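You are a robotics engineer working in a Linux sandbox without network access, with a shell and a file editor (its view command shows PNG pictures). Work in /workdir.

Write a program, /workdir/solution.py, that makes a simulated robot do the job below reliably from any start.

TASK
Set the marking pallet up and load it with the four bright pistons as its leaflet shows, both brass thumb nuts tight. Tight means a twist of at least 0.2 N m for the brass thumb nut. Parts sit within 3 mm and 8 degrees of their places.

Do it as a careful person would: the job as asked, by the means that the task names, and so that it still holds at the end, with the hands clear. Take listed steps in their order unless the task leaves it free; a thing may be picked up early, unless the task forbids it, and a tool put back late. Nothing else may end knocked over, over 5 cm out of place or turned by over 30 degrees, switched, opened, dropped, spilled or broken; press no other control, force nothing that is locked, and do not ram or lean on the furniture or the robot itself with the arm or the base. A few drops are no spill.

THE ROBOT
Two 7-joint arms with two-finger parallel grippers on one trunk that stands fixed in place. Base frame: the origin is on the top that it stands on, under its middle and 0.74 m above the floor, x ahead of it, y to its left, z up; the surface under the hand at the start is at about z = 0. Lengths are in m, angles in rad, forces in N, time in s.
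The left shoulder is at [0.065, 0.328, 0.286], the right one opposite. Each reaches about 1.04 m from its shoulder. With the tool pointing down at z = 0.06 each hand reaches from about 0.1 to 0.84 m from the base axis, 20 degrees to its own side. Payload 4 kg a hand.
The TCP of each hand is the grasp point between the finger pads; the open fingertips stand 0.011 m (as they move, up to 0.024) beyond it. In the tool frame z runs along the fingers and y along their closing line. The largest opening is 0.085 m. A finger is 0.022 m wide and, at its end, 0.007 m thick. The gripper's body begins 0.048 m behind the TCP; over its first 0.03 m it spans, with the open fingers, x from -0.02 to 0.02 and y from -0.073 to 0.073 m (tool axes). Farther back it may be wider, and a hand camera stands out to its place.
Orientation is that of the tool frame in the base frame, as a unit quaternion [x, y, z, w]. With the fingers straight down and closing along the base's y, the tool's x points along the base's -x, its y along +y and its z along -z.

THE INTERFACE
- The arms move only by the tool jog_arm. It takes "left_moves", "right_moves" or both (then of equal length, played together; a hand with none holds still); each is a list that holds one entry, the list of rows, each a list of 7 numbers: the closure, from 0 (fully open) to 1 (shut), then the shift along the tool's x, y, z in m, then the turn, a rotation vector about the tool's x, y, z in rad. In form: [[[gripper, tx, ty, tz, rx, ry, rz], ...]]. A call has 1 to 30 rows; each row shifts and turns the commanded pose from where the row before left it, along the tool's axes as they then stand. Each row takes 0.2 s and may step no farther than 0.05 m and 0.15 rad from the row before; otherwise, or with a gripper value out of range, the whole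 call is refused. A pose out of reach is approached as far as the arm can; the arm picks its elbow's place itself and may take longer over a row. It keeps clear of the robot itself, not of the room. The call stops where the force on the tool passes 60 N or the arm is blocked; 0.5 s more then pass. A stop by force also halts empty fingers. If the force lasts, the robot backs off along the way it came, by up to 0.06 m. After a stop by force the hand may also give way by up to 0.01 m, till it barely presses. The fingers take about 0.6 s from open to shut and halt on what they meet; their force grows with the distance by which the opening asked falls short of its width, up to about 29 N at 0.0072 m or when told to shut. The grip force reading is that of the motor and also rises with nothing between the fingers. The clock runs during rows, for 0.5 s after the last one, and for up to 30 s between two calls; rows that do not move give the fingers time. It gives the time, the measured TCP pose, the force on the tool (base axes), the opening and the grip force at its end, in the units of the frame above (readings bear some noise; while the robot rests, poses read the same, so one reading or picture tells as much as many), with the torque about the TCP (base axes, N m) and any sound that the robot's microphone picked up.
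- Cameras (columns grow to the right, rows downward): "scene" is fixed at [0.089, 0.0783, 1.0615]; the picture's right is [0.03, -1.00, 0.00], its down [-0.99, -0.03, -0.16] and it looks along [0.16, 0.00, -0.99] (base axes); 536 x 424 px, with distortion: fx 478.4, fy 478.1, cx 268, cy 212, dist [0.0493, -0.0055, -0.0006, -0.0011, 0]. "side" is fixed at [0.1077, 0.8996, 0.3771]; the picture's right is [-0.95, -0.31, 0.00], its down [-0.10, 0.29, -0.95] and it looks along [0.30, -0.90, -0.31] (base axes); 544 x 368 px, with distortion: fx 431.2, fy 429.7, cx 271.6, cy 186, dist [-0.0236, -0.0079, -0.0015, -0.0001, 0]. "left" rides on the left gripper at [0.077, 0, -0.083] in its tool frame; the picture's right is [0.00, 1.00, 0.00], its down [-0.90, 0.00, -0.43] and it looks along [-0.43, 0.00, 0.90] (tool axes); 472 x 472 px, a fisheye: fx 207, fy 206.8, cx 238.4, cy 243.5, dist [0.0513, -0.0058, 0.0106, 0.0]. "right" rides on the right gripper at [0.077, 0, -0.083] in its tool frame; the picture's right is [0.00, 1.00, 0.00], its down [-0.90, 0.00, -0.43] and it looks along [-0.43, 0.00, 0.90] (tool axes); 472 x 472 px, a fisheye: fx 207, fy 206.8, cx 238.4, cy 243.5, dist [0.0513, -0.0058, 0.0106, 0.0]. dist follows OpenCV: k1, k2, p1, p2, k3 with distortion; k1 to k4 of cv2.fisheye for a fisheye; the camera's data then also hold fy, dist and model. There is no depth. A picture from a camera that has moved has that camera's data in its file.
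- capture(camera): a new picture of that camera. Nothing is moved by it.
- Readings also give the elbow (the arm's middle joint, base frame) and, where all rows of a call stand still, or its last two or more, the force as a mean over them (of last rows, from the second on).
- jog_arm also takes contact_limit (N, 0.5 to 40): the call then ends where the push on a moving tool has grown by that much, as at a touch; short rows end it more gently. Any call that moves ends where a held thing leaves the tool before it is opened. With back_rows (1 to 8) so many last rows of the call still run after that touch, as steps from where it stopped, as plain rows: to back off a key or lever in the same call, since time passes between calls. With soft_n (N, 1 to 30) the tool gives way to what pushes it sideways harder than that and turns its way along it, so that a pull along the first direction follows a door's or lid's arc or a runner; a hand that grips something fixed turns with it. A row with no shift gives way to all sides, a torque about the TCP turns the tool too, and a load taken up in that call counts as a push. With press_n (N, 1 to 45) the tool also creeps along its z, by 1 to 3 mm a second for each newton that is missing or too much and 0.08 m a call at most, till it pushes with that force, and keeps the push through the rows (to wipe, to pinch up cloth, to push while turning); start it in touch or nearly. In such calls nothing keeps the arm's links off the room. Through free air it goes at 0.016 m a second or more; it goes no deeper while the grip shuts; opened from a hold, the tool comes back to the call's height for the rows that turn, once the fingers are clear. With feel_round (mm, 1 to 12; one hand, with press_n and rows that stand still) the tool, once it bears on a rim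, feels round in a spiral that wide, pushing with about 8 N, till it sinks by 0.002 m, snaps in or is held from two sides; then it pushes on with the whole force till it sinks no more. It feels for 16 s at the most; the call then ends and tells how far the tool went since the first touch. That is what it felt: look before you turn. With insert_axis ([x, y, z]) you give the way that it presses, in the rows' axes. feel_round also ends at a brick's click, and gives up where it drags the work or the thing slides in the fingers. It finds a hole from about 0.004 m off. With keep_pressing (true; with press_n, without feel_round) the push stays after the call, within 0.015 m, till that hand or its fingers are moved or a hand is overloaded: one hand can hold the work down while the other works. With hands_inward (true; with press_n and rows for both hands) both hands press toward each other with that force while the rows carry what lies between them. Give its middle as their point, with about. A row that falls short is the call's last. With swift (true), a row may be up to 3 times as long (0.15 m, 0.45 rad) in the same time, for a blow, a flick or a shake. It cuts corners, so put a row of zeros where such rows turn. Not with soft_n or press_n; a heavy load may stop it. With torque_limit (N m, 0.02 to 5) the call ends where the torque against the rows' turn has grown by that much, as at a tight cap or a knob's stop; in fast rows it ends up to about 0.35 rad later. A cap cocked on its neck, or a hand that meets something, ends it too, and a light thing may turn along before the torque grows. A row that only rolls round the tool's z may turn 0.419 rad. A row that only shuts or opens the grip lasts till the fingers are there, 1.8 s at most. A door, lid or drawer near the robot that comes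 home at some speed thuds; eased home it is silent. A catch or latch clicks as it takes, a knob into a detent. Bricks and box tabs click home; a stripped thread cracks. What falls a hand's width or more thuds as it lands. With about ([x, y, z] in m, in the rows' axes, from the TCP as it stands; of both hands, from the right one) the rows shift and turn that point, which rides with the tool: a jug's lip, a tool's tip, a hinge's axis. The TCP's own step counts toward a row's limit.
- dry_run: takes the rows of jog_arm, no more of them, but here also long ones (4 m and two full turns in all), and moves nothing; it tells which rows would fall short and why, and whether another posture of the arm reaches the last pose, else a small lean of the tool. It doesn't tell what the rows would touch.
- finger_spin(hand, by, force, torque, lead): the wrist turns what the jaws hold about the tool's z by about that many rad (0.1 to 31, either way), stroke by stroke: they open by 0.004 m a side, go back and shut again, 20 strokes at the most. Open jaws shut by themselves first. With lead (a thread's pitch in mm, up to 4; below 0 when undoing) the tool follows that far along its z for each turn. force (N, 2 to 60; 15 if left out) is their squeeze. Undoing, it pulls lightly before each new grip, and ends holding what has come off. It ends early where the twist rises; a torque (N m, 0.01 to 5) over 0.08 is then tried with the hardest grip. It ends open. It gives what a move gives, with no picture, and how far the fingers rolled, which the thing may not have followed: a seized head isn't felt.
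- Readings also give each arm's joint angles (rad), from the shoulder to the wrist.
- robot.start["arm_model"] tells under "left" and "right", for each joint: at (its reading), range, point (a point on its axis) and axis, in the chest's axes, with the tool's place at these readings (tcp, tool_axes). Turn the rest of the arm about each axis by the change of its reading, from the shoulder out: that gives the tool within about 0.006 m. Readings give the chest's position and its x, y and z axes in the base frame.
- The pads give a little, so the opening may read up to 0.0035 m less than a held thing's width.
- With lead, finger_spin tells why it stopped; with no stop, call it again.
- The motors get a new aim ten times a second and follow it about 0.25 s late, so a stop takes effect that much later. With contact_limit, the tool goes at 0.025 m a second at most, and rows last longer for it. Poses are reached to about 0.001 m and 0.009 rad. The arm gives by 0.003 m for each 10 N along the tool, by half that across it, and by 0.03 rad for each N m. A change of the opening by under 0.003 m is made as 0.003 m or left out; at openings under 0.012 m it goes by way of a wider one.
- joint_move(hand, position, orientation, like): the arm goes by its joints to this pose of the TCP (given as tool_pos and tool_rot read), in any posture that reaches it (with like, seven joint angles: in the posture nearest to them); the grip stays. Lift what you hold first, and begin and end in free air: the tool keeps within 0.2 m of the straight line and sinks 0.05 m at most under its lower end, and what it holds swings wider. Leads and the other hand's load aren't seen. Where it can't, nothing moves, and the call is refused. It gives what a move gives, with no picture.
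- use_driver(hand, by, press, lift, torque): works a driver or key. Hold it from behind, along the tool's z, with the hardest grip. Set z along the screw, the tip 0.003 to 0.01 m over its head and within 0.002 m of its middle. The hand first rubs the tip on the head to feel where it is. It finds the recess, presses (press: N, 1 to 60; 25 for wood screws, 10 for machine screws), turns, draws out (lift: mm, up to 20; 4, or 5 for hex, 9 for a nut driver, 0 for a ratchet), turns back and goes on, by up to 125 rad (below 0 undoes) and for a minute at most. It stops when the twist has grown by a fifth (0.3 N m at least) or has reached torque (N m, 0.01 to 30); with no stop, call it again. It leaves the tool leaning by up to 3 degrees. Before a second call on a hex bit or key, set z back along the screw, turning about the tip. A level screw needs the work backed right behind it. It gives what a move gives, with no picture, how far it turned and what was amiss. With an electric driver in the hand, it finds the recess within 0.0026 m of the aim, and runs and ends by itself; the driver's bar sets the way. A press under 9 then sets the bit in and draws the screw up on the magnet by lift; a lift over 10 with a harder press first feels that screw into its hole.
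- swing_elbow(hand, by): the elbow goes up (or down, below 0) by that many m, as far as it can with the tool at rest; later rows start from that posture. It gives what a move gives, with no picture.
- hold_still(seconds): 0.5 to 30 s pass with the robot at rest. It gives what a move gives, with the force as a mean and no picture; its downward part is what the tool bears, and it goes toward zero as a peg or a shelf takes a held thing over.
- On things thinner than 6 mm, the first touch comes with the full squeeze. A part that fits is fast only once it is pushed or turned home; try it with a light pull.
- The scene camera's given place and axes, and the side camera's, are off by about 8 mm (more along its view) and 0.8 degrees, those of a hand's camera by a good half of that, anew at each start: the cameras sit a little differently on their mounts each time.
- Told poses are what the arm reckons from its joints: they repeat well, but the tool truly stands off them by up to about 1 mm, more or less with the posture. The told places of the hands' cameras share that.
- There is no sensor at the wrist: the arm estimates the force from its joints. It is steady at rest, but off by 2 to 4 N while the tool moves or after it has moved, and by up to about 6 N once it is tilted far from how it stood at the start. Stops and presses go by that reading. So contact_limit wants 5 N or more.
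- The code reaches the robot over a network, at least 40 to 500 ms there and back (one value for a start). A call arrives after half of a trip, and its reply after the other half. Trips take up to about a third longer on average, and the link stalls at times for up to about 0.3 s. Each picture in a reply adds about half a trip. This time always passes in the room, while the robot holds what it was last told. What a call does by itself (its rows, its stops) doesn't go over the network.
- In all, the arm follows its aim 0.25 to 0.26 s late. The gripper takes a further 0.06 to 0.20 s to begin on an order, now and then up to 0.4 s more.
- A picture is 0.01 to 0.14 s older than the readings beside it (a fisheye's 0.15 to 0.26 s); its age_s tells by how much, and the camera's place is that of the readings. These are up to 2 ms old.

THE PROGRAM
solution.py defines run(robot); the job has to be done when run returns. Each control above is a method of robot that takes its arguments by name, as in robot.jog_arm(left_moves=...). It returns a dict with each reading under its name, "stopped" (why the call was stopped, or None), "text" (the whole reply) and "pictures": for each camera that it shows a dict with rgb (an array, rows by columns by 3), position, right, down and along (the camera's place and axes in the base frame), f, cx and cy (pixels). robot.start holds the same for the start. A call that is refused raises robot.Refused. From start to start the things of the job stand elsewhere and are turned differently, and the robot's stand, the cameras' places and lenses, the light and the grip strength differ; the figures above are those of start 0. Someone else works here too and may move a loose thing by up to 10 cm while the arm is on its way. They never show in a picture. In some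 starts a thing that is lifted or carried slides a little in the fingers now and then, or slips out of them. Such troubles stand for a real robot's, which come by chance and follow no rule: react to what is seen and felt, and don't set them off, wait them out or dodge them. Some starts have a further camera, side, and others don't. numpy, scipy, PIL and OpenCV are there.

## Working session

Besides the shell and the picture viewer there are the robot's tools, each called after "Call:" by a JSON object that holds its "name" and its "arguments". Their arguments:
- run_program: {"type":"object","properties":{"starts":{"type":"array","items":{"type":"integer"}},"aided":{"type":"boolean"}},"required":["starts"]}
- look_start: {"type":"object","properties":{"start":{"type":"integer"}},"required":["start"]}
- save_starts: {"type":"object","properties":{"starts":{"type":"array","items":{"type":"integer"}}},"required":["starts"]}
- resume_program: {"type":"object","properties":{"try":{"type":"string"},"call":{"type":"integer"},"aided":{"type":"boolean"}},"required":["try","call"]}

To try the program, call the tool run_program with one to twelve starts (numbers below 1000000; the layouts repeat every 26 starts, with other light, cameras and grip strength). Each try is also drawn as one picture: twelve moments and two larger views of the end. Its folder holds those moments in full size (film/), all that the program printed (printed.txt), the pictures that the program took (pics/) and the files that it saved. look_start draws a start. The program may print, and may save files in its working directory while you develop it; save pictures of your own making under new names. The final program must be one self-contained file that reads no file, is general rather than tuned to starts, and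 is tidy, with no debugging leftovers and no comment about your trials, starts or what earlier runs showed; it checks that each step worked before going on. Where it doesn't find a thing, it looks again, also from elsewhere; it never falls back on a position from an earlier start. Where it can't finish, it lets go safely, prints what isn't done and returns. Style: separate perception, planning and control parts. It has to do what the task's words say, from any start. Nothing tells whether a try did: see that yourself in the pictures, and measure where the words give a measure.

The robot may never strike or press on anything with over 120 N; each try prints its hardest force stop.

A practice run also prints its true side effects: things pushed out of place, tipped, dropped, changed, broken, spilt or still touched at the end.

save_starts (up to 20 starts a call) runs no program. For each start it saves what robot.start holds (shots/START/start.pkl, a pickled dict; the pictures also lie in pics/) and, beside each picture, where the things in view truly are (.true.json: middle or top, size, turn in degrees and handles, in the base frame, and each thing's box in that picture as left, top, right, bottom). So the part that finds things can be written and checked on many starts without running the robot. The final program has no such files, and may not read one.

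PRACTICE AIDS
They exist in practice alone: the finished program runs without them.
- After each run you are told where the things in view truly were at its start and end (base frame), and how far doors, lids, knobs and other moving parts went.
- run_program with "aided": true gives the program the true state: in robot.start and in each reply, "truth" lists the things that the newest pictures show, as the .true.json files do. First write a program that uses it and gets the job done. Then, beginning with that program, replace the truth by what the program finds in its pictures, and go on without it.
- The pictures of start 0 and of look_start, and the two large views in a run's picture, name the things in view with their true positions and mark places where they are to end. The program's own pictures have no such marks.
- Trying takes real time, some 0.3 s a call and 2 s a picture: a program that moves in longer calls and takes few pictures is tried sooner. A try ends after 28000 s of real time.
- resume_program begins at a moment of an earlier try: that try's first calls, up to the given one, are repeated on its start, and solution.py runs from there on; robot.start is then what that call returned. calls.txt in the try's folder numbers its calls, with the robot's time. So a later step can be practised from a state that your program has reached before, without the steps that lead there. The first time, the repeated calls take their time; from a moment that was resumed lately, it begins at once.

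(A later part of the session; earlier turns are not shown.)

```bash
cd /workdir && cat src/60_space.py src/65_planner.py
```

```text
# ======================================================================================
# Planning: free space, postures and routes
# ======================================================================================

SWIVELS = np.radians([0, -15, 15, -30, 30, -50, 50, -75, 75])
LEVERS = np.array([0.7, 0.7, 0.45, 0.55, 0.25, 0.33, 0.1])
LINK_RADII = np.array([0.066] * 4 + [0.06] * 5 + [0.05] * 2)
RAISED = np.array([0, 0.1, 0, 1.15, 0, 1.75, 0])
ROUTE_MARGIN, SIGHT = 0.014, 0.03


@functools.lru_cache(maxsize=None)
def hand_balls(opening, grain):
    """The hand as balls, from the fingertips back; a fine grain also marks the tips' corners."""
    hand = hand_solid(opening)
    corners = [(x * PAD_WIDTH / 2, y * (opening / 2 + out), fingertip(opening), 0)
               for x in (-1, 1) for y in (-1, 1) for out in (0, 0.007)]
    body = np.vstack([hand.balls(grain), camera_mounts().balls(0.014), corners])
    return body[np.argsort(-body[:, 2])]


def travel(a, b):
    """About how far the arm's farthest points go between two postures."""
    return norm((a - b) * LEVERS)


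class Space:
    """What one arm has to keep clear of, and the postures and routes that do."""

    def __init__(self, chain, solid):
        self.chain, self.solid = chain, solid

    def hand_room(self, tools, body):
        """The clearance of balls that ride on the tool, for each of its poses."""
        room = np.full(tools.shape[:-2], SIGHT)
        for chunk in np.array_split(body, -(-len(body) // 48)):
            points = apply(tools, chunk[:, :3])
            near = self.solid.around(points, chunk[:, 3].max() + SIGHT)
            room = np.minimum(room, (near.distance(points) - chunk[:, 3]).min(axis=-1))
        return room

    def arm_room(self, q, body):
        """The clearance of the links from the room, and of the hand from the upper arm."""
        shoulder, elbow, wrist, tool = (v[..., None, :] if v.shape[-1] == 3 else v for v in self.chain.joints(q))
        back = apply(tool, [-0.17 * Z])
        points = np.concatenate([a + np.array(shares)[:, None] * (b - a) for a, b, shares in (
            (shoulder, elbow, (0.45, 0.63, 0.82, 1)), (elbow, wrist, (0.2, 0.4, 0.6, 0.8, 1)),
            (wrist, back, (0.5, 1)))], axis=-2)
        room = (self.solid.around(points, 0.1).distance(points) - LINK_RADII).min(axis=-1)
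        hand, upper = apply(tool, body[:, :3]) - shoulder, elbow - shoulder
        share = np.clip(np.sum(hand * upper, axis=-1) / self.chain.upper ** 2, 0, 1)
        own = norm(hand - share[..., None] * upper) - body[:, 3] - LINK_RADII[0]
        return np.minimum(room, own.min(axis=-1))

    def room(self, q, body):
        return np.minimum(self.arm_room(q, body), self.hand_room(self.chain.tool(q), body))

    def postures(self, tools, *onward):
        """For each pose the easiest posture and its cost, and those at poses that follow from it."""
        body = hand_balls(0.04, 0.02)
        found = np.zeros((1 + len(onward), len(tools), 7))
        costs = np.full(len(tools), np.inf)
        reach = norm(tools[:, :3, 3] - self.chain.hand * tools[:, :3, 2] - self.chain.shoulder)
        possible = (reach > 0.235) & (reach < self.chain.upper + self.chain.fore - 0.004)
        for swivel in SWIVELS:
            todo = np.nonzero(possible & (costs > swivel ** 2 + 0.25))[0]
            if not len(todo):
                break
            q, good = self.chain.solve(tools[todo], swivel)
            chain = [q]
            for goals in onward:
                there, miss = self.chain.refine(q, goals[todo], 4)
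                good &= (miss < MM) & (np.abs(there - q).max(axis=-1) < 1.0)
                chain.append(there)
            chain = np.array(chain)
            slack = self.chain.slack(chain).min(axis=0)
            room = self.arm_room(chain, body).min(axis=0)
            cost = (swivel ** 2 + np.sum(ramp(slack, 0.25, 0.0) ** 2, axis=-1)
                    + ramp(chain[..., 3].min(axis=0), 0.6, 0.1) + ramp(room, SIGHT, 0.0))
            better = good & (slack.min(axis=-1) > 0.04) & (room > 0.004) & (cost < costs[todo])
            costs[todo[better]], found[:, todo[better]] = cost[better], chain[:, better]
        return costs, *found

    def route(self, start, goal, body):
        """Postures between which straight moves of the joints are free, or None."""
        ends = np.array([start, goal])
        end_room = self.room(ends, body)

        def is_free(q):
            away = np.stack([travel(q, end) for end in ends], axis=-1)
            return self.room(q, body) > np.minimum(ROUTE_MARGIN, (end_room - 2 * MM + 0.05 * away).min(axis=-1))

        nodes, verdicts = ends, {}
        for vias in self.detours(ends):
            vias = vias[(self.chain.slack(vias).min(axis=-1) > 0.05) & is_free(vias)]
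            nodes = np.vstack([nodes, vias[:40]])
            lengths = travel(nodes[:, None], nodes) + 0.05
            for edge, free in verdicts.items():
                lengths[edge] = lengths[edge[::-1]] = lengths[edge] if free else np.inf
            for _ in range(80):
                reached, previous = dijkstra(lengths, indices=1, return_predecessors=True)
                if np.isinf(reached[0]):
                    break
                path = [0]
                while path[-1] != 1:
                    path.append(int(previous[path[-1]]))
                for edge in zip(path, path[1:]):
                    if edge not in verdicts:
                        a, b = nodes[list(edge)]
                        steps = np.linspace(a, b, 3 + int(np.abs(a - b) @ LEVERS / 0.025))
                        verdicts[edge] = verdicts[edge[::-1]] = is_free(steps).all()
                    if not verdicts[edge]:
                        lengths[edge] = lengths[edge[::-1]] = np.inf
                        break
                else:
                    return nodes[path[1:]]
        return None

    def detours(self, ends):
        """Ever wilder postures to pass through: the straight way lifted, then drawn in, then any."""
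        line = np.linspace(*ends, 5)
        tools = self.chain.tool(line)
        yield np.vstack([self.chain.refine(line, shifted(tools, lift * Z))[0] for lift in (0.03, 0.07, 0.13, 0.22)])
        yield np.vstack([line + share * (RAISED - line) * [0, 1, 1, 1, 1, 1, 0] for share in (0.4, 0.7, 1)])
        chance = np.random.default_rng(0)
        for spread in (0.25, 0.5, 0.8, 1.1):
            yield ends[0] + chance.random((120, 1)) * (ends[1] - ends[0]) + chance.normal(0, spread, (120, 7))
# ======================================================================================
# Planning: grasps and viewpoints
# ======================================================================================

YAWS = np.radians(np.arange(0, 360, 15))
PITCHES = (0, 8, 15, 22, 30, 40, 50, 60, 72, 90)
CARRY_HEIGHT, HOVER = 0.12, 0.07
PLAY, LEAST_ROOM = 0.009, 0.0012


@functools.lru_cache(maxsize=None)
def grasps_of(kind):
    """Poses of the tool in a part's axes that close along its y, with their costs, the best first."""
    half, low, high = np.array(kind.face) * MM
    across = np.linspace(-1, 1, 9) * min(half, 0.45 * PAD_WIDTH)
    face, below = (np.stack(np.broadcast_arrays(across[:, None], 0, heights), axis=-1).reshape(-1, 3)
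                   for heights in (np.linspace(low, high, 12), low - np.linspace(0.6, 8, 6) * MM))
    tip, found = fingertip(kind.width), []
    for pitch in sorted({sign * pitch for pitch in PITCHES for sign in (-1, 1)}):
        matrix = turn(Y, math.radians(pitch)) @ TOOL_DOWN
        options = []
        for aside, depth in itertools.product((0, -3.5, 3.5, -7, 7), np.arange(0, 14, 0.5)):
            grasp = pose((low + high) / 2 * Z - matrix @ [aside * MM, 0, tip - depth * MM], matrix)
            on_face, too_low = ((np.abs(p[:, 0]) < PAD_WIDTH / 2) & (p[:, 2] < tip)
                                for p in (apply(inverse(grasp), points) for points in (face, below)))
            if on_face.mean() > 0.42 and not too_low.any():
                cost = (pitch / 25) ** 2 + 2.5 * (1 - on_face.mean()) + 0.012 * aside ** 2 - 0.002 * depth
                options.append((cost, aside, depth, grasp))
        chosen = []
        for option in sorted(options, key=lambda o: o[0]):
            if all(option[1] != other[1] or abs(option[2] - other[2]) > 1.9 for other in chosen):
                chosen.append(option)
        own = Space(None, kind.model.solid)
        found += [(cost, grasp) for cost, _, _, grasp in chosen
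                  if own.hand_room(grasp, hand_balls(kind.width + PLAY, 0)) > LEAST_ROOM]
    return sorted(found, key=lambda option: option[0])


def approaches(part):
    """Turns of a grasp about the part's axis, skews that the fingers take out as they shut, and costs."""
    kind, frame = part.kind, part.frame
    yaws, rolls = YAWS if kind.is_round else YAWS[::12], [0.0]
    if kind.is_round and tilt_of(frame) > 0.2:
        yaws = yaws + math.atan2(frame[2, 1], frame[2, 0])
    elif not kind.symmetry:
        yaws = yaws - yaw_of(frame)
    elif kind.leans and kind.falls and apply(frame, kind.model.hull)[:, 2].min() < 5 * MM:
        rolls = np.radians([0, -7, 7, -14, 14])
    yaws, rolls = (v.ravel() for v in np.meshgrid(yaws, rolls))
    pivot = pose(np.mean(kind.face[1:]) * MM * Z)
    bore_hidden = np.abs(np.cos(yaws)) * (kind.is_round and kind.symmetry > 0)
    return (pose(matrix=turn(Z, yaws)), pivot @ pose(matrix=turn(X, rolls)) @ inverse(pivot),
            1.5 * bore_hidden + 50 * rolls ** 2)


def squared(kind, hold):
    """How a part sits in the tool's axes once the pads have turned and centred it."""
    across = hold[1, :3] * ([1, 1, 0] if kind.is_round else Y)
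    centre = apply(hold, np.mean(kind.face[1:]) * MM * Z)
    return shifted(turned(hold, swing(hold[:3, :3] @ unit(across), Y), centre), -centre[1] * Y)


def least_lift(kind):
    return max(kind.entry + 0.008, 0.03)


def carry_lift(kind, frame):
    """How far a part in this pose has to rise to be carried."""
    return max(CARRY_HEIGHT - apply(frame, kind.model.hull)[:, 2].min(), 0.04)


@dataclass
class Target:
    """The poses in which a part may be put: at one of its places, or on the bench to be gripped anew."""

    frames: np.ndarray
    goal: np.ndarray = None


def place_target(kind, pallet, goal):
    yaws = np.arange(kind.symmetry) * 2 * np.pi / kind.symmetry if kind.symmetry else YAWS
    return Target(pallet @ goal @ pose(matrix=turn(Z, yaws)), goal)


def bench_target(kind, spot, matrix):
    height = -(kind.model.hull @ matrix[2]).min()
    turns = turn(Z, YAWS) @ matrix
    return Target(pose(spot + height * Z - turns @ kind.model.middle * [1, 1, 0], turns))


@dataclass
class Station:
    """A pose of the tool at a part, the posture from which it gets there, and the part in the tool's axes."""

    tool: np.ndarray
    entry: np.ndarray
    cost: float
    target: Target
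    hold: np.ndarray


class Planner:
    """Chooses how one arm takes, puts and views things."""

    def __init__(self, chain, solid, posture):
        self.space, self.posture = Space(chain, solid), posture

    def stations(self, kind, tools, entries, *onward):
        """Costs of working at these poses, and the postures at their entries."""
        costs, postures = np.full(len(tools), np.inf), np.zeros((len(tools), 7))
        body = hand_balls(kind.width + PLAY, 0)
        todo = np.nonzero(apply(tools, body[body[:, 3] > 0.01, :3])[..., 2].min(axis=-1) > 0.01)[0]
        room = self.space.hand_room(tools[todo], body) if len(todo) else np.zeros(0)
        todo, room = todo[room > LEAST_ROOM], room[room > LEAST_ROOM]
        if len(todo):
            cost, _, postures[todo], *_ = self.space.postures(*(poses[todo] for poses in (tools, entries, *onward)))
            free = np.min([self.space.hand_room(poses[todo], hand_balls(kind.width + PLAY, 0.012))
                           for poses in (entries, *onward)], axis=0)
            costs[todo] = np.where(free > 0, cost + ramp(room, 0.008, 0) + ramp(free, SIGHT, 0), np.inf)
        return costs, postures

    def picks(self, kind, tools):
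        return self.stations(kind, tools, tools @ pose(-HOVER * Z), shifted(tools, least_lift(kind) * Z))

    def drops(self, kind, frame, tools):
        return self.stations(kind, tools, shifted(tools, carry_lift(kind, frame) * Z))

    def placing(self, kind, hold, targets):
        """The best way to put a part, held in this pose of the tool's axes, at one of some targets."""
        best = None
        for target in targets:
            tools = target.frames @ inverse(hold)
            costs, postures = self.drops(kind, target.frames[0], tools)
            costs += 0.5 * travel(postures, self.posture)
            i = np.argmin(costs)
            if costs[i] < (best.cost if best else np.inf):
                best = Station(tools[i], postures[i], costs[i], target, hold)
        return best

    def picking(self, part, targets, shunned=(), limit=np.inf):
        """The best way to take a part so that it can then be put at one of some targets."""
        kind, best = part.kind, None
        spins, skews, extra = approaches(part)
        for grasp_cost, grasp in grasps_of(kind):
            if grasp_cost + 0.3 > limit:
                break
            tools = part.frame @ skews @ spins @ grasp
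            costs, postures = self.picks(kind, tools)
            costs += grasp_cost + extra + 0.3 * travel(postures, self.posture) + 3 * tools[:, 2, 1] ** 2
            for tool in shunned:
                costs += [3.0 * (gap(tool, other)[0] < 0.02 and gap(tool, other)[1] < 0.4) for other in tools]
            for target in targets:
                usable = [i for i in np.argsort(costs)[:48 // len(target.frames)] if costs[i] < limit]
                if not usable:
                    break
                ends = target.frames @ spins[usable, None] @ grasp
                end_costs, end_postures = self.drops(kind, target.frames[0], ends.reshape(-1, 4, 4))
                totals = (costs[usable, None] + end_costs.reshape(ends.shape[:2])
                          + 0.3 * travel(postures[usable, None], end_postures.reshape(*ends.shape[:2], 7)))
                i = usable[np.argmin(totals.min(axis=1))]
                if totals.min() < limit:
                    limit = totals.min()
                    best = Station(tools[i], postures[i], limit, target, inverse(spins[i] @ grasp))
        return best

    def widest_opening(self, kind, tool):
        """How far the fingers can be opened round a part without meeting its neighbours."""
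        for play in (0.026, 0.02, 0.014):
            if self.space.hand_room(tool, hand_balls(kind.width + play, 0)) > 0.004:
                return kind.width + play
        return kind.width + PLAY

    def vantage(self, point, distance, yaw=None, pitch=0.0, bearing=(0.0, 0.0)):
        """A posture that shows a point, near a wished yaw and pitch of the tool and at a bearing in its x and y."""
        yaws, pitches, scales = (v.ravel() for v in np.meshgrid(
            YAWS, np.radians([0, -15, 15, -30, 30, -45, 45]), [1, 1.3]))
        matrices = turn(Z, yaws) @ turn(Y, pitches) @ TOOL_DOWN
        eyes = point - matrices @ unit([*np.tan(bearing), 1]) * (distance * scales)[:, None]
        tools = pose(eyes - matrices @ HAND_CAMERA, matrices)
        wishes = 6 * (pitches - pitch) ** 2 + 3 * (scales - 1) + (0 if yaw is None else 2 * wrap(yaws - yaw) ** 2)
        wishes += 20 * np.maximum(0, self.space.chain.shoulder[0] + 0.08 - tools[:, 0, 3])
        wishes[self.space.hand_room(tools, hand_balls(FULL_OPENING, 0.014)) < ROUTE_MARGIN] = np.inf
        order = [i for i in np.argsort(wishes) if np.isfinite(wishes[i])
                 and self.space.solid.entry(eyes[i], point) > 1 - 0.07 / distance]
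        for chunk in np.array_split(order, len(order) // 48 + 1):
            if len(chunk):
                costs, postures = self.space.postures(tools[chunk])
                costs += wishes[chunk] + 0.8 * travel(postures, self.posture)
                if np.isfinite(costs.min()):
                    return postures[np.argmin(costs)]
        return None


def rest_posture(chain, solid):
    """A posture that holds an arm high and out to its own side."""
    bearings = math.copysign(1, chain.shoulder[1]) * np.radians([50, 35, 65, 20, 0])
    postures = (RAISED + [(bearing, lean, 0, 0, 0, 0, 0) for lean in (0, 0.2) for bearing in bearings]) * chain.sense
    room = Space(chain, solid).room(postures, hand_balls(FULL_OPENING, 0.014))
    return postures[np.argmax(np.minimum(room, 0.025))]


def spare_spots(scene, part, chains):
    """Free places on the bench, within easy reach, where a part can be stood to be gripped anew."""
    cells = scene.ground.bare_spots()
    things = scene.obstacles(part)[1:]
    room = np.minimum(things.distance(cells + 0.01 * Z), things.distance(cells + 0.1 * Z) - 0.03)
    reach = np.min([np.abs(norm((cells - chain.shoulder)[:, :2]) - 0.45) for chain in chains], axis=0)
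    girth = norm(part.kind.model.hull[:, :2]).max()
    costs = 40 * np.maximum(0, girth + 0.045 - room) + 30 * reach ** 2 + norm(cells - scene.pallet[:3, 3])
    costs[room < girth + 0.008] = np.inf
    spots = []
    while len(spots) < 4 and np.isfinite(costs.min(initial=np.inf)):
        cell = cells[np.argmin(costs)]
        spots.append(cell)
        costs[norm(cells - cell) < 0.1] = np.inf
    return spots
```

```bash
cd /workdir && cat src/70_arm.py src/80_job.py
```

```text
# ======================================================================================
# Control: the arms
# ======================================================================================

LEG = 1.1


class Trouble(Exception):
    """A step did not go as planned; it may go better when tried again."""


class Arm:
    """One arm's readings and moves, and what it holds."""

    def __init__(self, rig, side, start):
        self.rig, self.side = rig, side
        self.chain = Chain(start["arm_model"][side], start["chest position"])
        self.read(start)
        self.aim, self.closure = self.tool, 0.0
        self.mount = self.rest = self.kind = self.hold = None

    def read(self, reply):
        turn_now = Rotation.from_quat(reply[self.side + "_tool_rot"]).as_matrix()
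        self.tool = pose(reply[self.side + "_tool_pos"], turn_now)
        self.posture = np.array(reply[self.side + "_joint angles"], float)
        self.force = np.array(reply[self.side + "_ft_force"], float)
        self.torque = np.array(reply[self.side + "_torque"], float)
        self.opening = float(reply[self.side + "_opening"])

    def solid(self, posture=None):
        if posture is None:
            return arm_solid(self.chain, self.posture) + (hand_solid(self.opening) + camera_mounts()).moved(self.tool)
        hand = hand_solid(FULL_OPENING) + camera_mounts()
        return arm_solid(self.chain, posture) + hand.moved(self.chain.tool(posture))

    def load(self):
        return self.kind.model.solid.moved(self.hold) if self.kind else Solid()

    def balls(self):
        return np.vstack([hand_balls(round(self.opening, 3), 0.012), self.load().balls(0.008)])

    def has_lost_load(self):
        return self.kind is not None and self.opening < min(self.kind.width - 0.004, 0.6 * self.kind.width + 0.01)

    def play(self, rows, **options):
        """Plays rows of shifts and turns; gives why they were stopped, if they were."""
        for first in range(0, len(rows), 30):
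            moves = [[[self.closure, *map(float, row)] for row in rows[first:first + 30]]]
            reply = self.rig.call("jog_arm", **{self.side + "_moves": moves}, **options)
            if reply["stopped"] or "commanded pose" in reply["text"] or "press_n" in options:
                self.aim = self.tool
                return reply["stopped"] or "the pose was not reached"
        return None

    def jog(self, goal, step=0.03, spin=0.12, pause=0, **options):
        """Goes straight to a pose; gives why it was stopped, if it was."""
        distance, angle = gap(self.aim, goal)
        way = between(self.aim, goal, np.linspace(0, 1, 2 + int(max(distance / step, angle / spin))))
        rows = [(*move[:3, 3], *rotvec(move[:3, :3])) for move in inverse(way[:-1]) @ way[1:]]
        start, self.aim = self.aim, goal
        stopped = self.play(rows + [np.zeros(6)] * pause, **options)
        if stopped and "row's line" in stopped and distance > MM:
            self.aim = between(start, goal, (self.tool - start)[:3, 3] @ (goal - start)[:3, 3] / distance ** 2)
        return stopped

    def rise(self, height, **options):
        stopped = self.jog(shifted(self.aim, height * Z), **options)
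        if height > 0.02 and gap(self.aim, self.tool)[0] > 1.4 * MM:
            self.aim = self.tool
        return stopped

    def set_opening(self, opening):
        self.closure = float(np.clip(1 - opening / FULL_OPENING, 0, 1))
        self.play([np.zeros(6)])

    def follow(self, route):
        """Goes by the joints from posture to posture; tells whether it got there."""
        for posture in route:
            legs = 1 + int(np.abs(posture - self.posture)[:6].max() / LEG)
            for leg in np.linspace(self.posture, posture, legs + 1)[1:]:
                tool = self.chain.tool(leg)
                try:
                    reply = self.rig.call(
                        "joint_move", hand=self.side, position=tool[:3, 3].tolist(), like=leg.tolist(),
                        orientation=Rotation.from_matrix(tool[:3, :3]).as_quat().tolist())
                except self.rig.robot.Refused:
                    return False
                self.aim = self.tool if reply["stopped"] else tool
                if reply["stopped"] or travel(self.posture, leg) > 0.12:
                    return False
        return True

    def feel_for_hole(self, force, radius):
        """Presses the held part straight down and feels round till it sinks."""
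        self.play([np.zeros(6)] * 2, press_n=force, feel_round=radius / MM, insert_axis=(-self.tool[2, :3]).tolist())


class Rig:
    """The robot: passes calls on, keeps the arms' readings and takes pictures."""

    def __init__(self, robot):
        self.robot = robot
        self.arms = [Arm(self, side, robot.start) for side in ("left", "right")]
        self.stand = stand_solid([arm.chain for arm in self.arms])

    def call(self, name, **arguments):
        reply = getattr(self.robot, name)(**arguments)
        for arm in self.arms:
            arm.read(reply)
        return reply

    def other(self, arm):
        return next(other for other in self.arms if other is not arm)

    def view(self, picture):
        body = self.stand + joined(arm.solid() for arm in self.arms)
        return View(picture, body[body.distances(np.array(picture["position"], float)) > 0.012])

    def capture(self, camera):
        return self.view(self.robot.capture(camera=camera)["pictures"][camera])

    def look(self, arm):
        view = self.capture(arm.side)
        if arm.mount is not None:
            view.frame, view.trust = view.told @ arm.mount, 1
        return view
# ======================================================================================
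# Control: the job
# ======================================================================================

CALIBRATION_VIEWS = ((0.36, 0, 0, (0, 0)), (0.25, -70, 0, (0, 22)), (0.19, -150, 0, (-12, 0)),
                     (0.25, 0, -15, (10, 0)), (0.25, 70, 0, (0, -22)))


class Job:
    """Works through the leaflet's steps, and checks each one."""

    def __init__(self, robot):
        self.rig, self.scene = Rig(robot), Scene()
        self.first_views = [self.rig.view(picture) for picture in robot.start["pictures"].values()]
        self.arm, self.shunned, self.last_seen = None, [], None

    # ---- moving and looking ----

    def planner(self, arm, but=None):
        other = self.rig.other(arm)
        solid = self.scene.obstacles(but) + self.rig.stand + other.solid(other.rest)
        return Planner(arm.chain, solid, arm.posture)

    def reach(self, arm, posture):
        """Takes an arm to a posture by a free route; tells whether it got there."""
        for _ in range(3):
            solid = self.scene.obstacles() + self.rig.stand + self.rig.other(arm).solid()
            route = Space(arm.chain, solid).route(arm.posture, posture, arm.balls())
            if route is None:
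                break
            arrived = arm.follow(route)
            self.check_load(arm)
            if arrived:
                return True
        return False

    def go(self, arm, posture):
        if not self.reach(arm, posture):
            raise Trouble("found no way for the arm")

    def check_load(self, arm):
        if arm.has_lost_load():
            name, arm.kind, self.last_seen = arm.kind.name, None, arm.tool[:3, 3]
            raise Trouble(f"the {name} slipped out of the fingers")

    def park(self, arm):
        if travel(arm.posture, arm.rest) > 0.1:
            self.go(arm, arm.rest)

    def employ(self, arm):
        """Clears the way for one arm, and measures its camera if that is still to do."""
        self.park(self.rig.other(arm))
        self.arm = arm
        if arm.mount is None:
            self.calibrate(arm)

    def view_from(self, arm, point, distance, **wishes):
        posture = self.planner(arm).vantage(point, distance, **wishes)
        if posture is None or not self.reach(arm, posture):
            return None
        arm.set_opening(FULL_OPENING)
        return self.rig.look(arm)

    def calibrate(self, arm):
        scene, views = self.scene, []
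        outward = scene.pallet[:3, 3] - arm.chain.shoulder
        facing = math.atan2(outward[1], outward[0]) + np.pi
        for distance, yaw, pitch, bearing in CALIBRATION_VIEWS:
            views.append(self.view_from(arm, scene.pallet[:3, 3], distance, yaw=facing + math.radians(yaw + 180),
                                        pitch=math.radians(pitch), bearing=np.radians(bearing)))
        views = [view for view in views if view]
        pallet = find_pallet(views[0]).frame
        pallet = flat_pose(*pallet[:2, 3], PALLET_TOP, yaw_of(pallet))
        mount, fit = calibrate([(view, view.blockers + scene.solids()) for view in views], pallet)
        if fit.support < 0.7:
            raise Trouble("the hand's camera could not be measured")
        arm.mount = mount
        scene.set_pallet(fit.frame)
        for view in views:
            view.trust = 1
        if not scene.views:
            scene.read_layout(self.first_views + views)
        for view in views:
            scene.update(view)

    def search(self, kinds):
        """Looks over the bench till none of these kinds is missing, or all of it has been seen."""
        scene, spots = self.scene, self.scene.ground.spots
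        wanted = (scene.obstacles()[1:].distance(spots + 0.03 * Z) > 0) & (self.rig.stand.distance(spots) > 0.01)
        wanted &= (spots[..., 1] < scene.bench_end) & (spots[..., 1] > scene.bench_end - 0.9)
        near = scene.pallet[:3, 3] if self.last_seen is None else self.last_seen
        while any(scene.missing(kind) for kind in kinds):
            spot = scene.ground.next_search(wanted, near)
            if spot is None:
                return
            view = self.view_from(self.arm, spot, 0.27)
            if view:
                scene.update(view)

    # ---- taking a part ----

    def place_targets(self, kind):
        return [place_target(kind, self.scene.pallet, goal) for goal in self.scene.open_goals(kind)]

    def bench_targets(self, part, matrix):
        spots = spare_spots(self.scene, part, [self.arm.chain])
        return [bench_target(part.kind, spot, matrix) for spot in spots]

    def choose(self, part):
        """The arm and the grasp for a part: to its place if it can be, else to a spot to grip it anew."""
        arms = sorted(self.rig.arms, key=lambda arm: arm is not self.arm)
        choices = [self.place_targets(part.kind), self.bench_targets(part, np.eye(3))]
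        if tilt_of(part.frame) > 0.7:
            choices.append(self.bench_targets(part, part.frame[:3, :3]))
        for targets in choices:
            best, limit = None, np.inf
            for arm in arms:
                station = self.planner(arm, part).picking(part, targets, self.shunned, limit)
                if station:
                    best, limit = (arm, station, targets), station.cost - 3
            if best:
                return best
        raise Trouble(f"found no way to grip the {part.kind.name}")

    def tool_for(self, part, view, station, planned):
        """The station's pose moved along with its part as now seen, or None if that is too far off."""
        kind = part.kind
        self.scene.update(view, part)
        if part not in self.scene.parts or part.kind is not kind:
            self.last_seen = planned[:3, 3]
            return None
        distance, angle = kind.mismatch(part.frame, planned)
        if distance > 0.007 or angle > 0.3:
            return None
        return kind.twin(part.frame, planned, kind.is_round) @ inverse(planned) @ station.tool

    def pick(self, part):
        """Takes a part; gives where it can be put, or None if it has to be looked for anew."""
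        kind, planned = part.kind, part.frame
        arm, station, targets = self.choose(part)
        self.employ(arm)
        self.go(arm, station.entry)
        arm.set_opening(self.planner(arm, part).widest_opening(kind, station.tool))
        tool = self.tool_for(part, self.rig.look(arm), station, planned)
        if tool is None:
            return None
        hover = tool @ pose(-HOVER * Z)
        arm.jog(hover)
        stopped = arm.jog(tool, step=0.005, pause=1, contact_limit=9)
        tool = None if stopped else self.tool_for(part, self.rig.look(arm), station, planned)
        if tool is None:
            arm.jog(hover)
            self.shunned += [station.tool] * bool(stopped)
            return None
        if gap(tool, arm.aim)[0] > MM or gap(tool, arm.aim)[1] > 0.03:
            arm.jog(tool, step=0.003)
        hold = squared(kind, inverse(arm.tool) @ part.frame)
        arm.set_opening(0)
        if abs(arm.opening - kind.width) > 0.004:
            arm.set_opening(kind.width + PLAY)
            arm.jog(hover)
            self.shunned.append(station.tool)
            return None
        self.scene.parts.remove(part)
        arm.kind, arm.hold = kind, hold
        lift = max(least_lift(kind), carry_lift(kind, part.frame))
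        if not arm.chain.refine(arm.posture, shifted(arm.aim, (lift + 0.02) * Z), 8)[1] < MM:
            lift = least_lift(kind)
        arm.rise(lift, step=0.015)
        self.check_load(arm)
        return targets

    # ---- putting a part ----

    def measure_hold(self, arm):
        """Looks at the held part and the pallet in one picture."""
        view = self.rig.look(arm)
        fit = self.scene.find_held(view, arm.kind, arm.tool, arm.hold)
        if fit.support > 0.4:
            arm.hold = fit.frame
        view.blockers += arm.load().moved(arm.tool).grown(MM)
        self.scene.follow_pallet(view)
        return view

    def seat_pose(self, arm, station):
        """The tool's pose that has the held part at its target."""
        frame = station.tool @ station.hold
        if station.target.goal is not None:
            frame = arm.kind.twin(self.scene.pallet @ station.target.goal, frame)
        return frame @ inverse(arm.hold)

    def put(self, targets):
        arm = self.arm
        kind = arm.kind
        station = self.planner(arm).placing(kind, arm.hold, targets)
        if station is None:
            raise Trouble(f"found no way to put the {kind.name} down")
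        self.go(arm, station.entry)
        arm.play([np.zeros(6)])
        self.measure_hold(arm)
        goal = station.target.goal
        entry = 0.0 if goal is None else kind.entry
        seat = self.seat_pose(arm, station)
        arm.jog(shifted(seat, (arm.aim[2, 3] - seat[2, 3]) * Z))
        arm.jog(shifted(seat, (entry + 0.007) * Z), step=0.012, pause=1)
        self.check_load(arm)
        view = self.measure_hold(arm)
        seat = mouth = self.seat_pose(arm, station)
        if kind is PIN and goal is not None:
            point = apply(self.scene.pallet, goal[:3, 3])
            mouth = shifted(seat, (self.scene.tab_hole(view, point) - point) * [1, 1, 0])
        arm.jog(shifted(mouth, (entry + 0.002) * Z))
        if mouth is not seat:
            self.lower(arm, shifted(mouth, (entry - 0.0025) * Z), True)
            arm.jog(shifted(arm.aim, (seat - mouth)[:3, 3]))
        if kind is NUT and goal is not None:
            self.screw_on(arm, seat)
        else:
            self.lower(arm, seat, goal is not None)
        frame = arm.tool @ arm.hold
        if goal is not None:
            frame = kind.twin(self.scene.pallet @ goal, frame, kind.symmetry == 1)
        arm.kind = None
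        arm.set_opening(kind.width + PLAY)
        arm.rise(0.05, step=0.012, pause=1)
        view = self.rig.look(arm)
        part = self.scene.find_seated(view, kind, frame)
        self.scene.parts.append(part)
        self.scene.follow_pallet(view)
        if goal is not None:
            distance, angle = kind.mismatch(part.frame, self.scene.pallet @ goal)
            if part.score > LIKELY and distance < 0.0025 and angle < 0.12:
                part.goal = goal
        arm.rise(max(0, station.entry is not None and arm.chain.tool(station.entry)[2, 3] - arm.aim[2, 3]))

    def lower(self, arm, seat, into_hole):
        """Lets the held part down till it is home, feeling for the way in where it catches."""
        for _ in range(4):
            arm.rise(seat[2, 3] - 0.002 - arm.aim[2, 3], step=0.002, contact_limit=arm.kind.push)
            self.check_load(arm)
            if arm.tool[2, 3] - seat[2, 3] < 0.002 or not into_hole:
                return
            arm.feel_for_hole(10, 0.003)

    def screw_on(self, arm, seat):
        arm.rise(-0.008, step=0.001, contact_limit=6)
        for _ in range(5):
            reply = self.rig.call("finger_spin", hand=arm.side, by=25, force=15, torque=NUT_TORQUE, lead=THREAD_PITCH)
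            arm.aim = arm.tool
            if "twist" in reply["text"] or reply["stopped"]:
                break

    # ---- the whole job ----

    def prepare(self):
        scene = self.scene
        scene.read_layout(self.first_views)
        for arm in self.rig.arms:
            arm.rest = rest_posture(arm.chain, scene.obstacles() + self.rig.stand)
        self.employ(self.rig.arms[0])
        self.last_seen = scene.kit[:3, 3]
        for along in (0.1, -0.06):
            view = self.view_from(self.arm, scene.kit[:3, 3] + along * X, 0.26)
            if view:
                scene.update(view)
        self.search(STEPS)

    def advance(self, kind):
        """Brings one more part of a kind to its place, or nearer to it."""
        if not self.scene.loose(kind):
            self.scene.ground.searched[:] = False
            self.search([kind])
        parts = self.scene.loose(kind)
        if not parts:
            raise Trouble(f"found no {kind.name}")
        targets = self.pick(max(parts, key=lambda part: part.score))
        if targets:
            self.put(targets)

    def work(self):
        for kind in STEPS:
            for _ in range(3 + 2 * len(kind.goals)):
                if not self.scene.open_goals(kind):
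                    break
                try:
                    self.advance(kind)
                except Trouble as trouble:
                    print(trouble)
                    if self.arm.kind:
                        return
            if self.scene.open_goals(kind):
                print("not done:", kind.name)
                return
        self.park(self.arm)


def run(robot):
    job = Job(robot)
    job.prepare()
    job.work()
```

```bash
cd /workdir && cat build.py dev/hooks.py dev/replay.py dev/lib.py dev/sub.py tools_truth.py; ls runs runs/015_start17
```

```text
import glob,sys
def source(): return "\n\n".join(open(f).read() for f in sorted(glob.glob('/workdir/src/*.py')))
if __name__=='__main__':
    s=source(); a=sys.argv[1:]
    if a and a[0]=='dev':
        s+="\nRESUME = %r\n"%(a[1] if len(a)>1 and a[1]!='-' else None)+open('/workdir/dev/hooks.py').read()
        if len(a)>2: s+=open(a[2]).read()
    compile(s,'solution.py','exec'); open('/workdir/solution.py','w').write(s); print(len(s.split('\n')),'lines')


# ---------------- dev hooks ----------------
import pickle, time, sys, os, traceback
np.set_printoptions(precision=3, suppress=True, linewidth=220)
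def show(F): return '(%.1f %.1f %.1f) yaw %.1f tilt %.1f' % (*(F[:3, 3] * 1000), np.degrees(yaw_of(F)), np.degrees(tilt_of(F)))
def rel(A, B):
    D = inverse(A) @ B
    return 'd %s r %s' % ((D[:3, 3] * 1000).round(1), np.degrees(rotvec(D[:3, :3])).round(1))
DEV = dict(n=0, job=None)
class Recorder:
    def __init__(s, robot):
        s._r, s.Refused, s.start = robot, robot.Refused, robot.start
        s.f = type(robot).__name__ != 'Fake'
        s.dump('start', {}, robot.start)
    def dump(s, name, kw, r):
        if not s.f: return
        if isinstance(r, dict):
            r = dict(r); r['pictures'] = {c: {**p, 'rgb': int(np.asarray(p['rgb']).sum())} for c, p in r.get('pictures', {}).items()}
        with open('log_%02d.pkl' % (DEV['n'] // 150), 'ab') as f: pickle.dump((name, kw, r), f)
    def __getattr__(s, name):
        def call(**kw):
            DEV['n'] += 1
            try: r = getattr(s._r, name)(**kw)
            except s.Refused as e:
                s.dump(name, kw, str(e)); print('  #%d REFUSED' % DEV['n'], name, e); raise
            s.dump(name, kw, r)
            if name == 'capture': print('  #%d capture' % DEV['n']); return r
            side = kw.get('hand') or ('left' if 'left_moves' in kw else 'right')
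            extra = ' | '.join(l.replace('the force on the tool changed by as much as was asked; the commanded pose now lies on the row\'s line, as far along as the tool got', 'TOUCH').replace(' (left hand)', '').replace('the left tool went since the first touch', 'went') for l in r['text'].split('\n') if not l.startswith(('time', 'left_', 'right_', 'chest', 'right joints', 'left joints')))
            opts = {k: v for k, v in kw.items() if k not in ('hand', 'position', 'orientation', 'like', 'left_moves', 'right_moves', 'insert_axis')}
            p = np.array(r[side + '_tool_pos']) * 1000
            aim = [a for a in DEV['job'].rig.arms if a.side == side][0].aim
            err = (p - aim[:3, 3] * 1000).round(1) if name == 'jog_arm' else ''
            print('  #%d %s %s %s %s e%s F%s op %.1f t %.0f %s' % (DEV['n'], side[0], name[:5], opts or '', p.round(1), err, np.array(r[side + '_ft_force']), r[side + '_opening'] * 1000, r['time'], extra))
            return r
        return call
def trace(cls, name, after=None, before=None):
    f = getattr(cls, name)
    def g(*a, **k):
        if before: before(*a, **k)
        t = time.process_time(); r = f(*a, **k)
        if after: after(r, time.process_time() - t, *a, **k)
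        return r
    setattr(cls, name, g)
def ptxt(p): return '%s %s sc %.2f gr %.2f %s' % (p.kind.name, show(p.frame), p.score, p.grain * 1000, 'S' if p.spread is STEADY else 'L')
def before_update(sc, view, focus=None): DEV['parts'] = list(sc.parts); DEV['old'] = None if focus is None else focus.frame
def after_update(r, t, sc, view, focus=None):
    for p in sc.parts:
        if p not in DEV['parts']: print('     + ' + ptxt(p))
    for p in DEV['parts']:
        if p not in sc.parts: print('     - ' + ptxt(p))
    if focus is not None: print('     focus', ptxt(focus), rel(DEV['old'], focus.frame))
    if t > 3: print('     update %.1f s' % t)
trace(Scene, 'update', after_update, before_update)
trace(Scene, 'find_held', lambda r, t, sc, v, k, tool, hold: print('     held sup %.2f n %d' % (r.support, r.counts[0]), 'shift', ((apply(r.frame, k.model.middle) - apply(hold, k.model.middle)) * 1000).round(1), 'rot', np.degrees(rotvec(r.frame[:3, :3] @ hold[:3, :3].T)).round(1)))
trace(Scene, 'follow_pallet', lambda r, t, sc, v: print('     pallet sup %.2f n %d' % (r.support, r.counts[0]), rel(DEV['pal'], r.frame)), lambda sc, v: DEV.update(pal=sc.pallet))
trace(Scene, 'find_seated', lambda r, t, sc, v, k, F: print('     seated', ptxt(r), 'vs release', rel(F, r.frame), 'vs goal', min((rel(sc.pallet @ g, k.twin(r.frame, sc.pallet @ g)) for g in k.goals if norm((sc.pallet @ g - r.frame)[:2, 3]) < .02), default='')))
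trace(Scene, 'tab_hole', lambda r, t, sc, v, p: print('     tab hole off by', ((r - p) * 1000).round(1)))
trace(Job, 'choose', lambda r, t, j, p: print('== PICK', ptxt(p), r[0].side, 'cost %.1f pitch %.0f' % (r[1].cost, 180 - np.degrees(tilt_of(r[1].hold))), 'goal' if r[1].target.goal is not None else 'STAGE', '%.1fs' % t))
trace(Planner, 'placing', lambda r, t, *a: print('== PUT', None if r is None else '%s cost %.1f' % (show(r.tool @ r.hold), r.cost)))
trace(Job, 'calibrate', lambda r, t, j, a: print('== mount', show(a.mount), 'pallet', show(j.scene.pallet)))
trace(Job, 'prepare', lambda r, t, j: print('== SURVEY\n' + '\n'.join('     ' + ptxt(p) for p in sorted(j.scene.parts, key=lambda p: p.kind.name))))
def save_state(j, kind):
    if not j.rig.robot.f: return
    sc = j.scene
    st = dict(n=DEV['n'], start={k: v for k, v in DEV['start'].items() if k != 'pictures'}, arm=j.arm.side, ground={k: getattr(sc.ground, k).astype(bool) for k in ('bare', 'filled', 'searched')}, clutter=vars(sc.clutter),
              scene={k: getattr(sc, k) for k in ('pallet', 'kit', 'leaflets', 'bench_end')},
              arms={a.side: dict(mount=a.mount, rest=a.rest, closure=a.closure, aim=a.aim) for a in j.rig.arms},
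              parts=[(STEPS.index(p.kind), p.frame, p.spread is STEADY, p.score, p.grain, [i for i, g in enumerate(p.kind.goals) if g is p.goal]) for p in sc.parts])
    pickle.dump(st, open('state_%03d.pkl' % DEV['n'], 'wb')); print('== STATE', DEV['n'], kind.name)
trace(Job, 'advance', None, save_state)
_run, _init = run, Job.__init__
def init(j, robot):
    _init(j, robot); DEV['job'] = j
Job.__init__ = init
def load_state(j):
    st, sc = DEV['state'], j.scene
    vars(sc).update(st['scene']); vars(sc.ground).update(st['ground']); sc.ground.filled = sc.ground.filled.astype(int); sc.clutter = Solid(**st['clutter'])
    for a in j.rig.arms:
        vars(a).update(st['arms'][a.side])
        if a.side == st['arm']: j.arm = a
    for k, F, steady, score, grain, g in st['parts']:
        sc.parts.append(Part(STEPS[k], F, STEADY if steady else LEANING, score, 0, grain, STEPS[k].goals[g[0]] if g else None))
def run(robot):
    DEV['start'] = robot.start
    if RESUME:
        st = DEV['state'] = pickle.load(open(RESUME, 'rb')); DEV['n'] = st['n']
        for i, p in enumerate(st['parts']):
            if STEPS[p[0]] is PIN and abs(p[1][2, 3] - .014) < 2e-4: p[1][2, 3] = .016
        robot.start.setdefault('arm_model', st['start']['arm_model']); robot.start.setdefault('pictures', {})
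        Job.prepare = load_state
    t = time.time()
    try: _run(Recorder(robot))
    except Exception: print('CRASH'); traceback.print_exc(file=sys.stdout)
    print('real %.0f s cpu %.0f s calls %d' % (time.time() - t, time.process_time(), DEV['n']))
"""exec this, then: job=replay('runs/009_start17', upto=N, src=False). Uses the run's own solution.py unless src=True."""
import sys,pickle,glob,os,time,io,contextlib
sys.path.insert(0,'/workdir')
import numpy as np, cv2
class End(BaseException): pass
PICS={}
def load_log(d):
    out=[]
    for g in sorted(glob.glob(d+'/log_*.pkl')):
        f=open(g,'rb')
        while True:
            try: out.append(pickle.load(f))
            except Exception: break
    for g in glob.glob(d+'/pics/*.png'): PICS[int(cv2.imread(g).sum())]=g
    return out
def decode(r):
    r=dict(r); r['pictures']={c:{**p,'rgb':cv2.imread(PICS[p['rgb']])[...,::-1].copy()} for c,p in r.get('pictures',{}).items()}; return r
class Fake:
    replay=1
    class Refused(Exception): pass
    def __init__(s,d,upto): s.log=load_log(d); s.start=decode(s.log[0][2]); s.i=0; s.upto=upto
    def __getattr__(s,name):
        def call(**kw):
            s.i+=1
            if s.i>=len(s.log) or DEV['n']>s.upto: raise End
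            n,k,r=s.log[s.i]
            if n!=name: print('DIVERGED at',DEV['n'],n,name); raise End
            if isinstance(r,str): raise s.Refused(r)
            return decode(r)
        return call
def load_code(d,src=False):
    text=open(d+'/solution.py').read()
    if src:
        import build; text=build.source()+text[text.index('\nRESUME ='):]
    exec(compile(text,'sol','exec'),globals())
    lib=open('/workdir/dev/lib.py').read()
    exec(lib[lib.index('def crop('):],globals())
def play(d,upto=10**6,quiet=True):
    with contextlib.redirect_stdout(io.StringIO() if quiet else sys.stdout):
        try: run(Fake(d,upto))
        except End: pass
        except Trouble as e: print('TROUBLE',e,file=sys.stderr)
    return DEV['job']
import glob,pickle,sys,json,time
sys.path.insert(0,"/workdir"); from tools_truth import truth,start
for f in sorted(glob.glob('/workdir/src/*.py')): exec(compile(open(f).read(),f,'exec'))
np.set_printoptions(precision=3,suppress=True,linewidth=200)
def rec(f):
    d=pickle.load(open(f,'rb')); v=View(d['pic'],robot_of(d['r'],eye=d['pic']['position'])); v.tool=d['T']; v.op=d['op']; v.hand=hand_solid(d['op']).moved(d['T']); v.r=d['r']; return v
S0=start(0); CH={s:Chain(S0['arm_model'][s],S0['chest position']) for s in('left','right')}
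def robot_of(r,eye):
    out=stand_solid(CH.values())
    for s in CH:
        T=pose(r[s+'_tool_pos'],Rotation.from_quat(r[s+'_tool_rot']).as_matrix())
        out+=arm_solid(CH[s],np.array(r[s+'_joint angles']))+(hand_solid(r[s+'_opening'])+camera_mounts()).moved(T)
    return out[out.distances(np.array(eye,float))>.012]
def start_views(s):
    r=start(s); return [View(p,robot_of(r,p['position'])) for p in r['pictures'].values()]
def crop(v,c,half,n=450,gamma=1):
    uv=v.project(c); h=half/v.pixel_size(c); s=n/(2*h)
    M=np.array([[s,0,n/2-s*uv[0]],[0,s,n/2-s*uv[1]]])
    im=cv2.warpAffine(v.rgb,M,(n,n),flags=cv2.INTER_CUBIC)
    return (255*np.clip(im/255,0,1)**gamma).astype(np.uint8)[...,::-1].copy(),M
def overlay(v,model,F,blockers,half=None,n=450,gamma=.7,c=None):
    im,M=crop(v,apply(F,model.middle) if c is None else c,half or model.radius*1.15,n,gamma)
    e=find_edges(v,model,F,blockers,1.5)
    for p,h,t in zip(v.project(e.points)@M[:,:2].T+M[:,2],e.hits(),e.weights>.5):
        cv2.circle(im,(int(p[0]*8),int(p[1]*8)),12 if t else 8,((0,255,0) if t else (255,255,0)) if h>.5 else (255,0,255),-1,cv2.LINE_AA,3)
    return im
def grid(ims,cols):
    ims=list(ims)
    while len(ims)%cols: ims.append(np.zeros_like(ims[0]))
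    return np.vstack([np.hstack(ims[i:i+cols]) for i in range(0,len(ims),cols)])
def show(F): return '(%.1f %.1f %.1f) yaw %.1f tilt %.1f'%(*(F[:3,3]*1000),np.degrees(yaw_of(F)),np.degrees(tilt_of(F)))
def dims(make,x0,obs,free=None,rounds=4,spread=(3,3,3,3,3,10),prior=2.0):
    """obs: list of [frame, sights, spread?]; refine the sizes x and all frames"""
    x=np.array(x0,float); free=list(range(len(x))) if free is None else free
    for it in range(rounds):
        m=make(x); rows=[];res=[];W=[]; sp=[np.full(len(free),prior)]
        for k,o in enumerate(obs):
            s=o[2] if len(o)>2 else spread
            o[0]=fit_edges(m,o[0],o[1],s,(2,1.5) if it else (4,3,2,1.5)).frame
            sp.append(np.r_[np.array(s[:3])*MM,np.radians(s[3:])]+1e-7)
            for v,b in o[1]:
                e=find_edges(v,m,o[0],b,2 if it<2 else 1.5)
                if not len(e.points): continue
                J=np.zeros((len(e.points),len(free)+6*len(obs))); J[:,len(free)+6*k:len(free)+6*k+6]=e.jacobian(pose(apply(o[0],m.middle)))
                from scipy.spatial import cKDTree
                eye=apply(inverse(o[0]),v.eye)
                allp=lambda m:np.vstack([m.creases[0],m.solid.flanks(eye,m.spacing)[0]]+[k.points for k in m.marks])
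                P0=allp(m); idx=cKDTree(P0).query(apply(inverse(o[0]),e.points))[1]
                for j,i in enumerate(free):
                    for h in (1e-4,-1e-4):
                        y=x.copy(); y[i]+=h; P1=allp(make(y))
                        if len(P1)==len(P0): J[:,j]=(((P1-P0)[idx]@o[0][:3,:3].T)*e.slopes).sum(1)/h; break
                rows.append(J);res.append(e.offsets);W.append(e.found)
        sp=np.concatenate(sp); J=np.vstack(rows); r=np.concatenate(res); W=np.concatenate(W)
        st=robust_step(J,r,W,sp,0*sp,.8 if it<2 else .5); x[free]+=st[:len(free)]
        for k,o in enumerate(obs):
            A=pose(apply(o[0],m.middle)); o[0]=A@twist(st[len(free)+6*k:len(free)+6*k+6])@inverse(A)@o[0]
    sd=np.sqrt(np.diag(np.linalg.inv((J.T*W/.25)@J+np.diag(sp**-2.))))[:len(free)]
    print('dims',np.round(x,2),'\n  sd',np.round(sd,2),'res',np.median(np.abs(r-J@st)[W>.5]).round(3)); return x
NAMES={'blue spigot':BLUE_SPIGOT,'red spigot':RED_SPIGOT,'index pin':PIN,'wide bright piston':WIDE_PISTON,'narrow bright piston':NARROW_PISTON,'spacer sleeve':SLEEVE,'mask plate':MASK}
def bbox_centre(p):
    h=p.kind.model.hull; return apply(p.frame,(h.min(0)+h.max(0))/2)
def compare(parts,things):
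    things=[t for t in things if t['name'] in NAMES]; used=set()
    for p in sorted(parts,key=lambda p:p.kind.name):
        c=bbox_centre(p); m=[(norm(c-t['centre']),i) for i,t in enumerate(things) if NAMES[t['name']] is p.kind]
        txt=''
        if m:
            d,i=min(m); t=things[i]
            if d<.03:
                used.add(i); dy=wrap(np.degrees(yaw_of(p.frame))-t['yaw'],360/p.kind.symmetry) if p.kind.symmetry else 0
                txt='err %s yaw %.1f tilt %.1f'%(((c-t['centre'])*1000).round(1),dy,np.degrees(tilt_of(p.frame))-t['tilt'])
            else: txt='FALSE'
        print('   %-14s %s sc %.2f gr %.2f %s %s'%(p.kind.name,show(p.frame),p.score,p.grain*1000,'S' if p.spread==STEADY else 'L',txt))
    for i,t in enumerate(things):
        if i not in used: print('   MISSED',t['name'],t['centre'],t['tilt'])
def unpk(x):
    t,d=x
    if t=='V':
        v=View.__new__(View); vars(v).update(d); v.rgb=v.rgb.astype(np.float32); v.layers={}; v.open=None; v.blockers=Solid(); return v
    return Solid(**d) if t=='S' else d
def load_obs(f): return [[[unpk(x) for x in r] for r in L] for L in pickle.load(open(f,'rb'))]
def sub(f,a,b):
    f='/workdir/'+f; s=open(f).read(); assert s.count(a)==1,(f,a,s.count(a)); open(f,'w').write(s.replace(a,b))
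def cut(f,a,b,new):
    f='/workdir/'+f; s=open(f).read(); assert s.count(a)==1,(f,a,s.count(a)); i=s.index(a); j=s.index(b,i+1) if b else len(s); open(f,'w').write(s[:i]+new+s[j:])
import json,pickle,glob,numpy as np
def truth(s):
    out=[]
    for f in sorted(glob.glob(f'/workdir/shots/{s}/pics/*.true.json')):
        for t in json.load(open(f))['things']:
            if not any(o['name']==t['name'] and o['centre']==t['centre'] for o in out): out.append(t)
    return sorted(out,key=lambda t:t['name'])
def start(s): return pickle.load(open(f'/workdir/shots/{s}/start.pkl','rb'))
runs:
003_start19
004_start0
005_start0
006_start0
007_start10
008_start10
009_start17
010_start17
011_start17
012_start17
013_start17
014_start17
015_start17

runs/015_start17:
calls.txt
film
film.png
log_01.pkl
pics
printed.txt
solution.py
state_151.pkl
state_173.pkl
state_195.pkl
state_215.pkl
state_218.pkl
state_221.pkl
state_224.pkl
```

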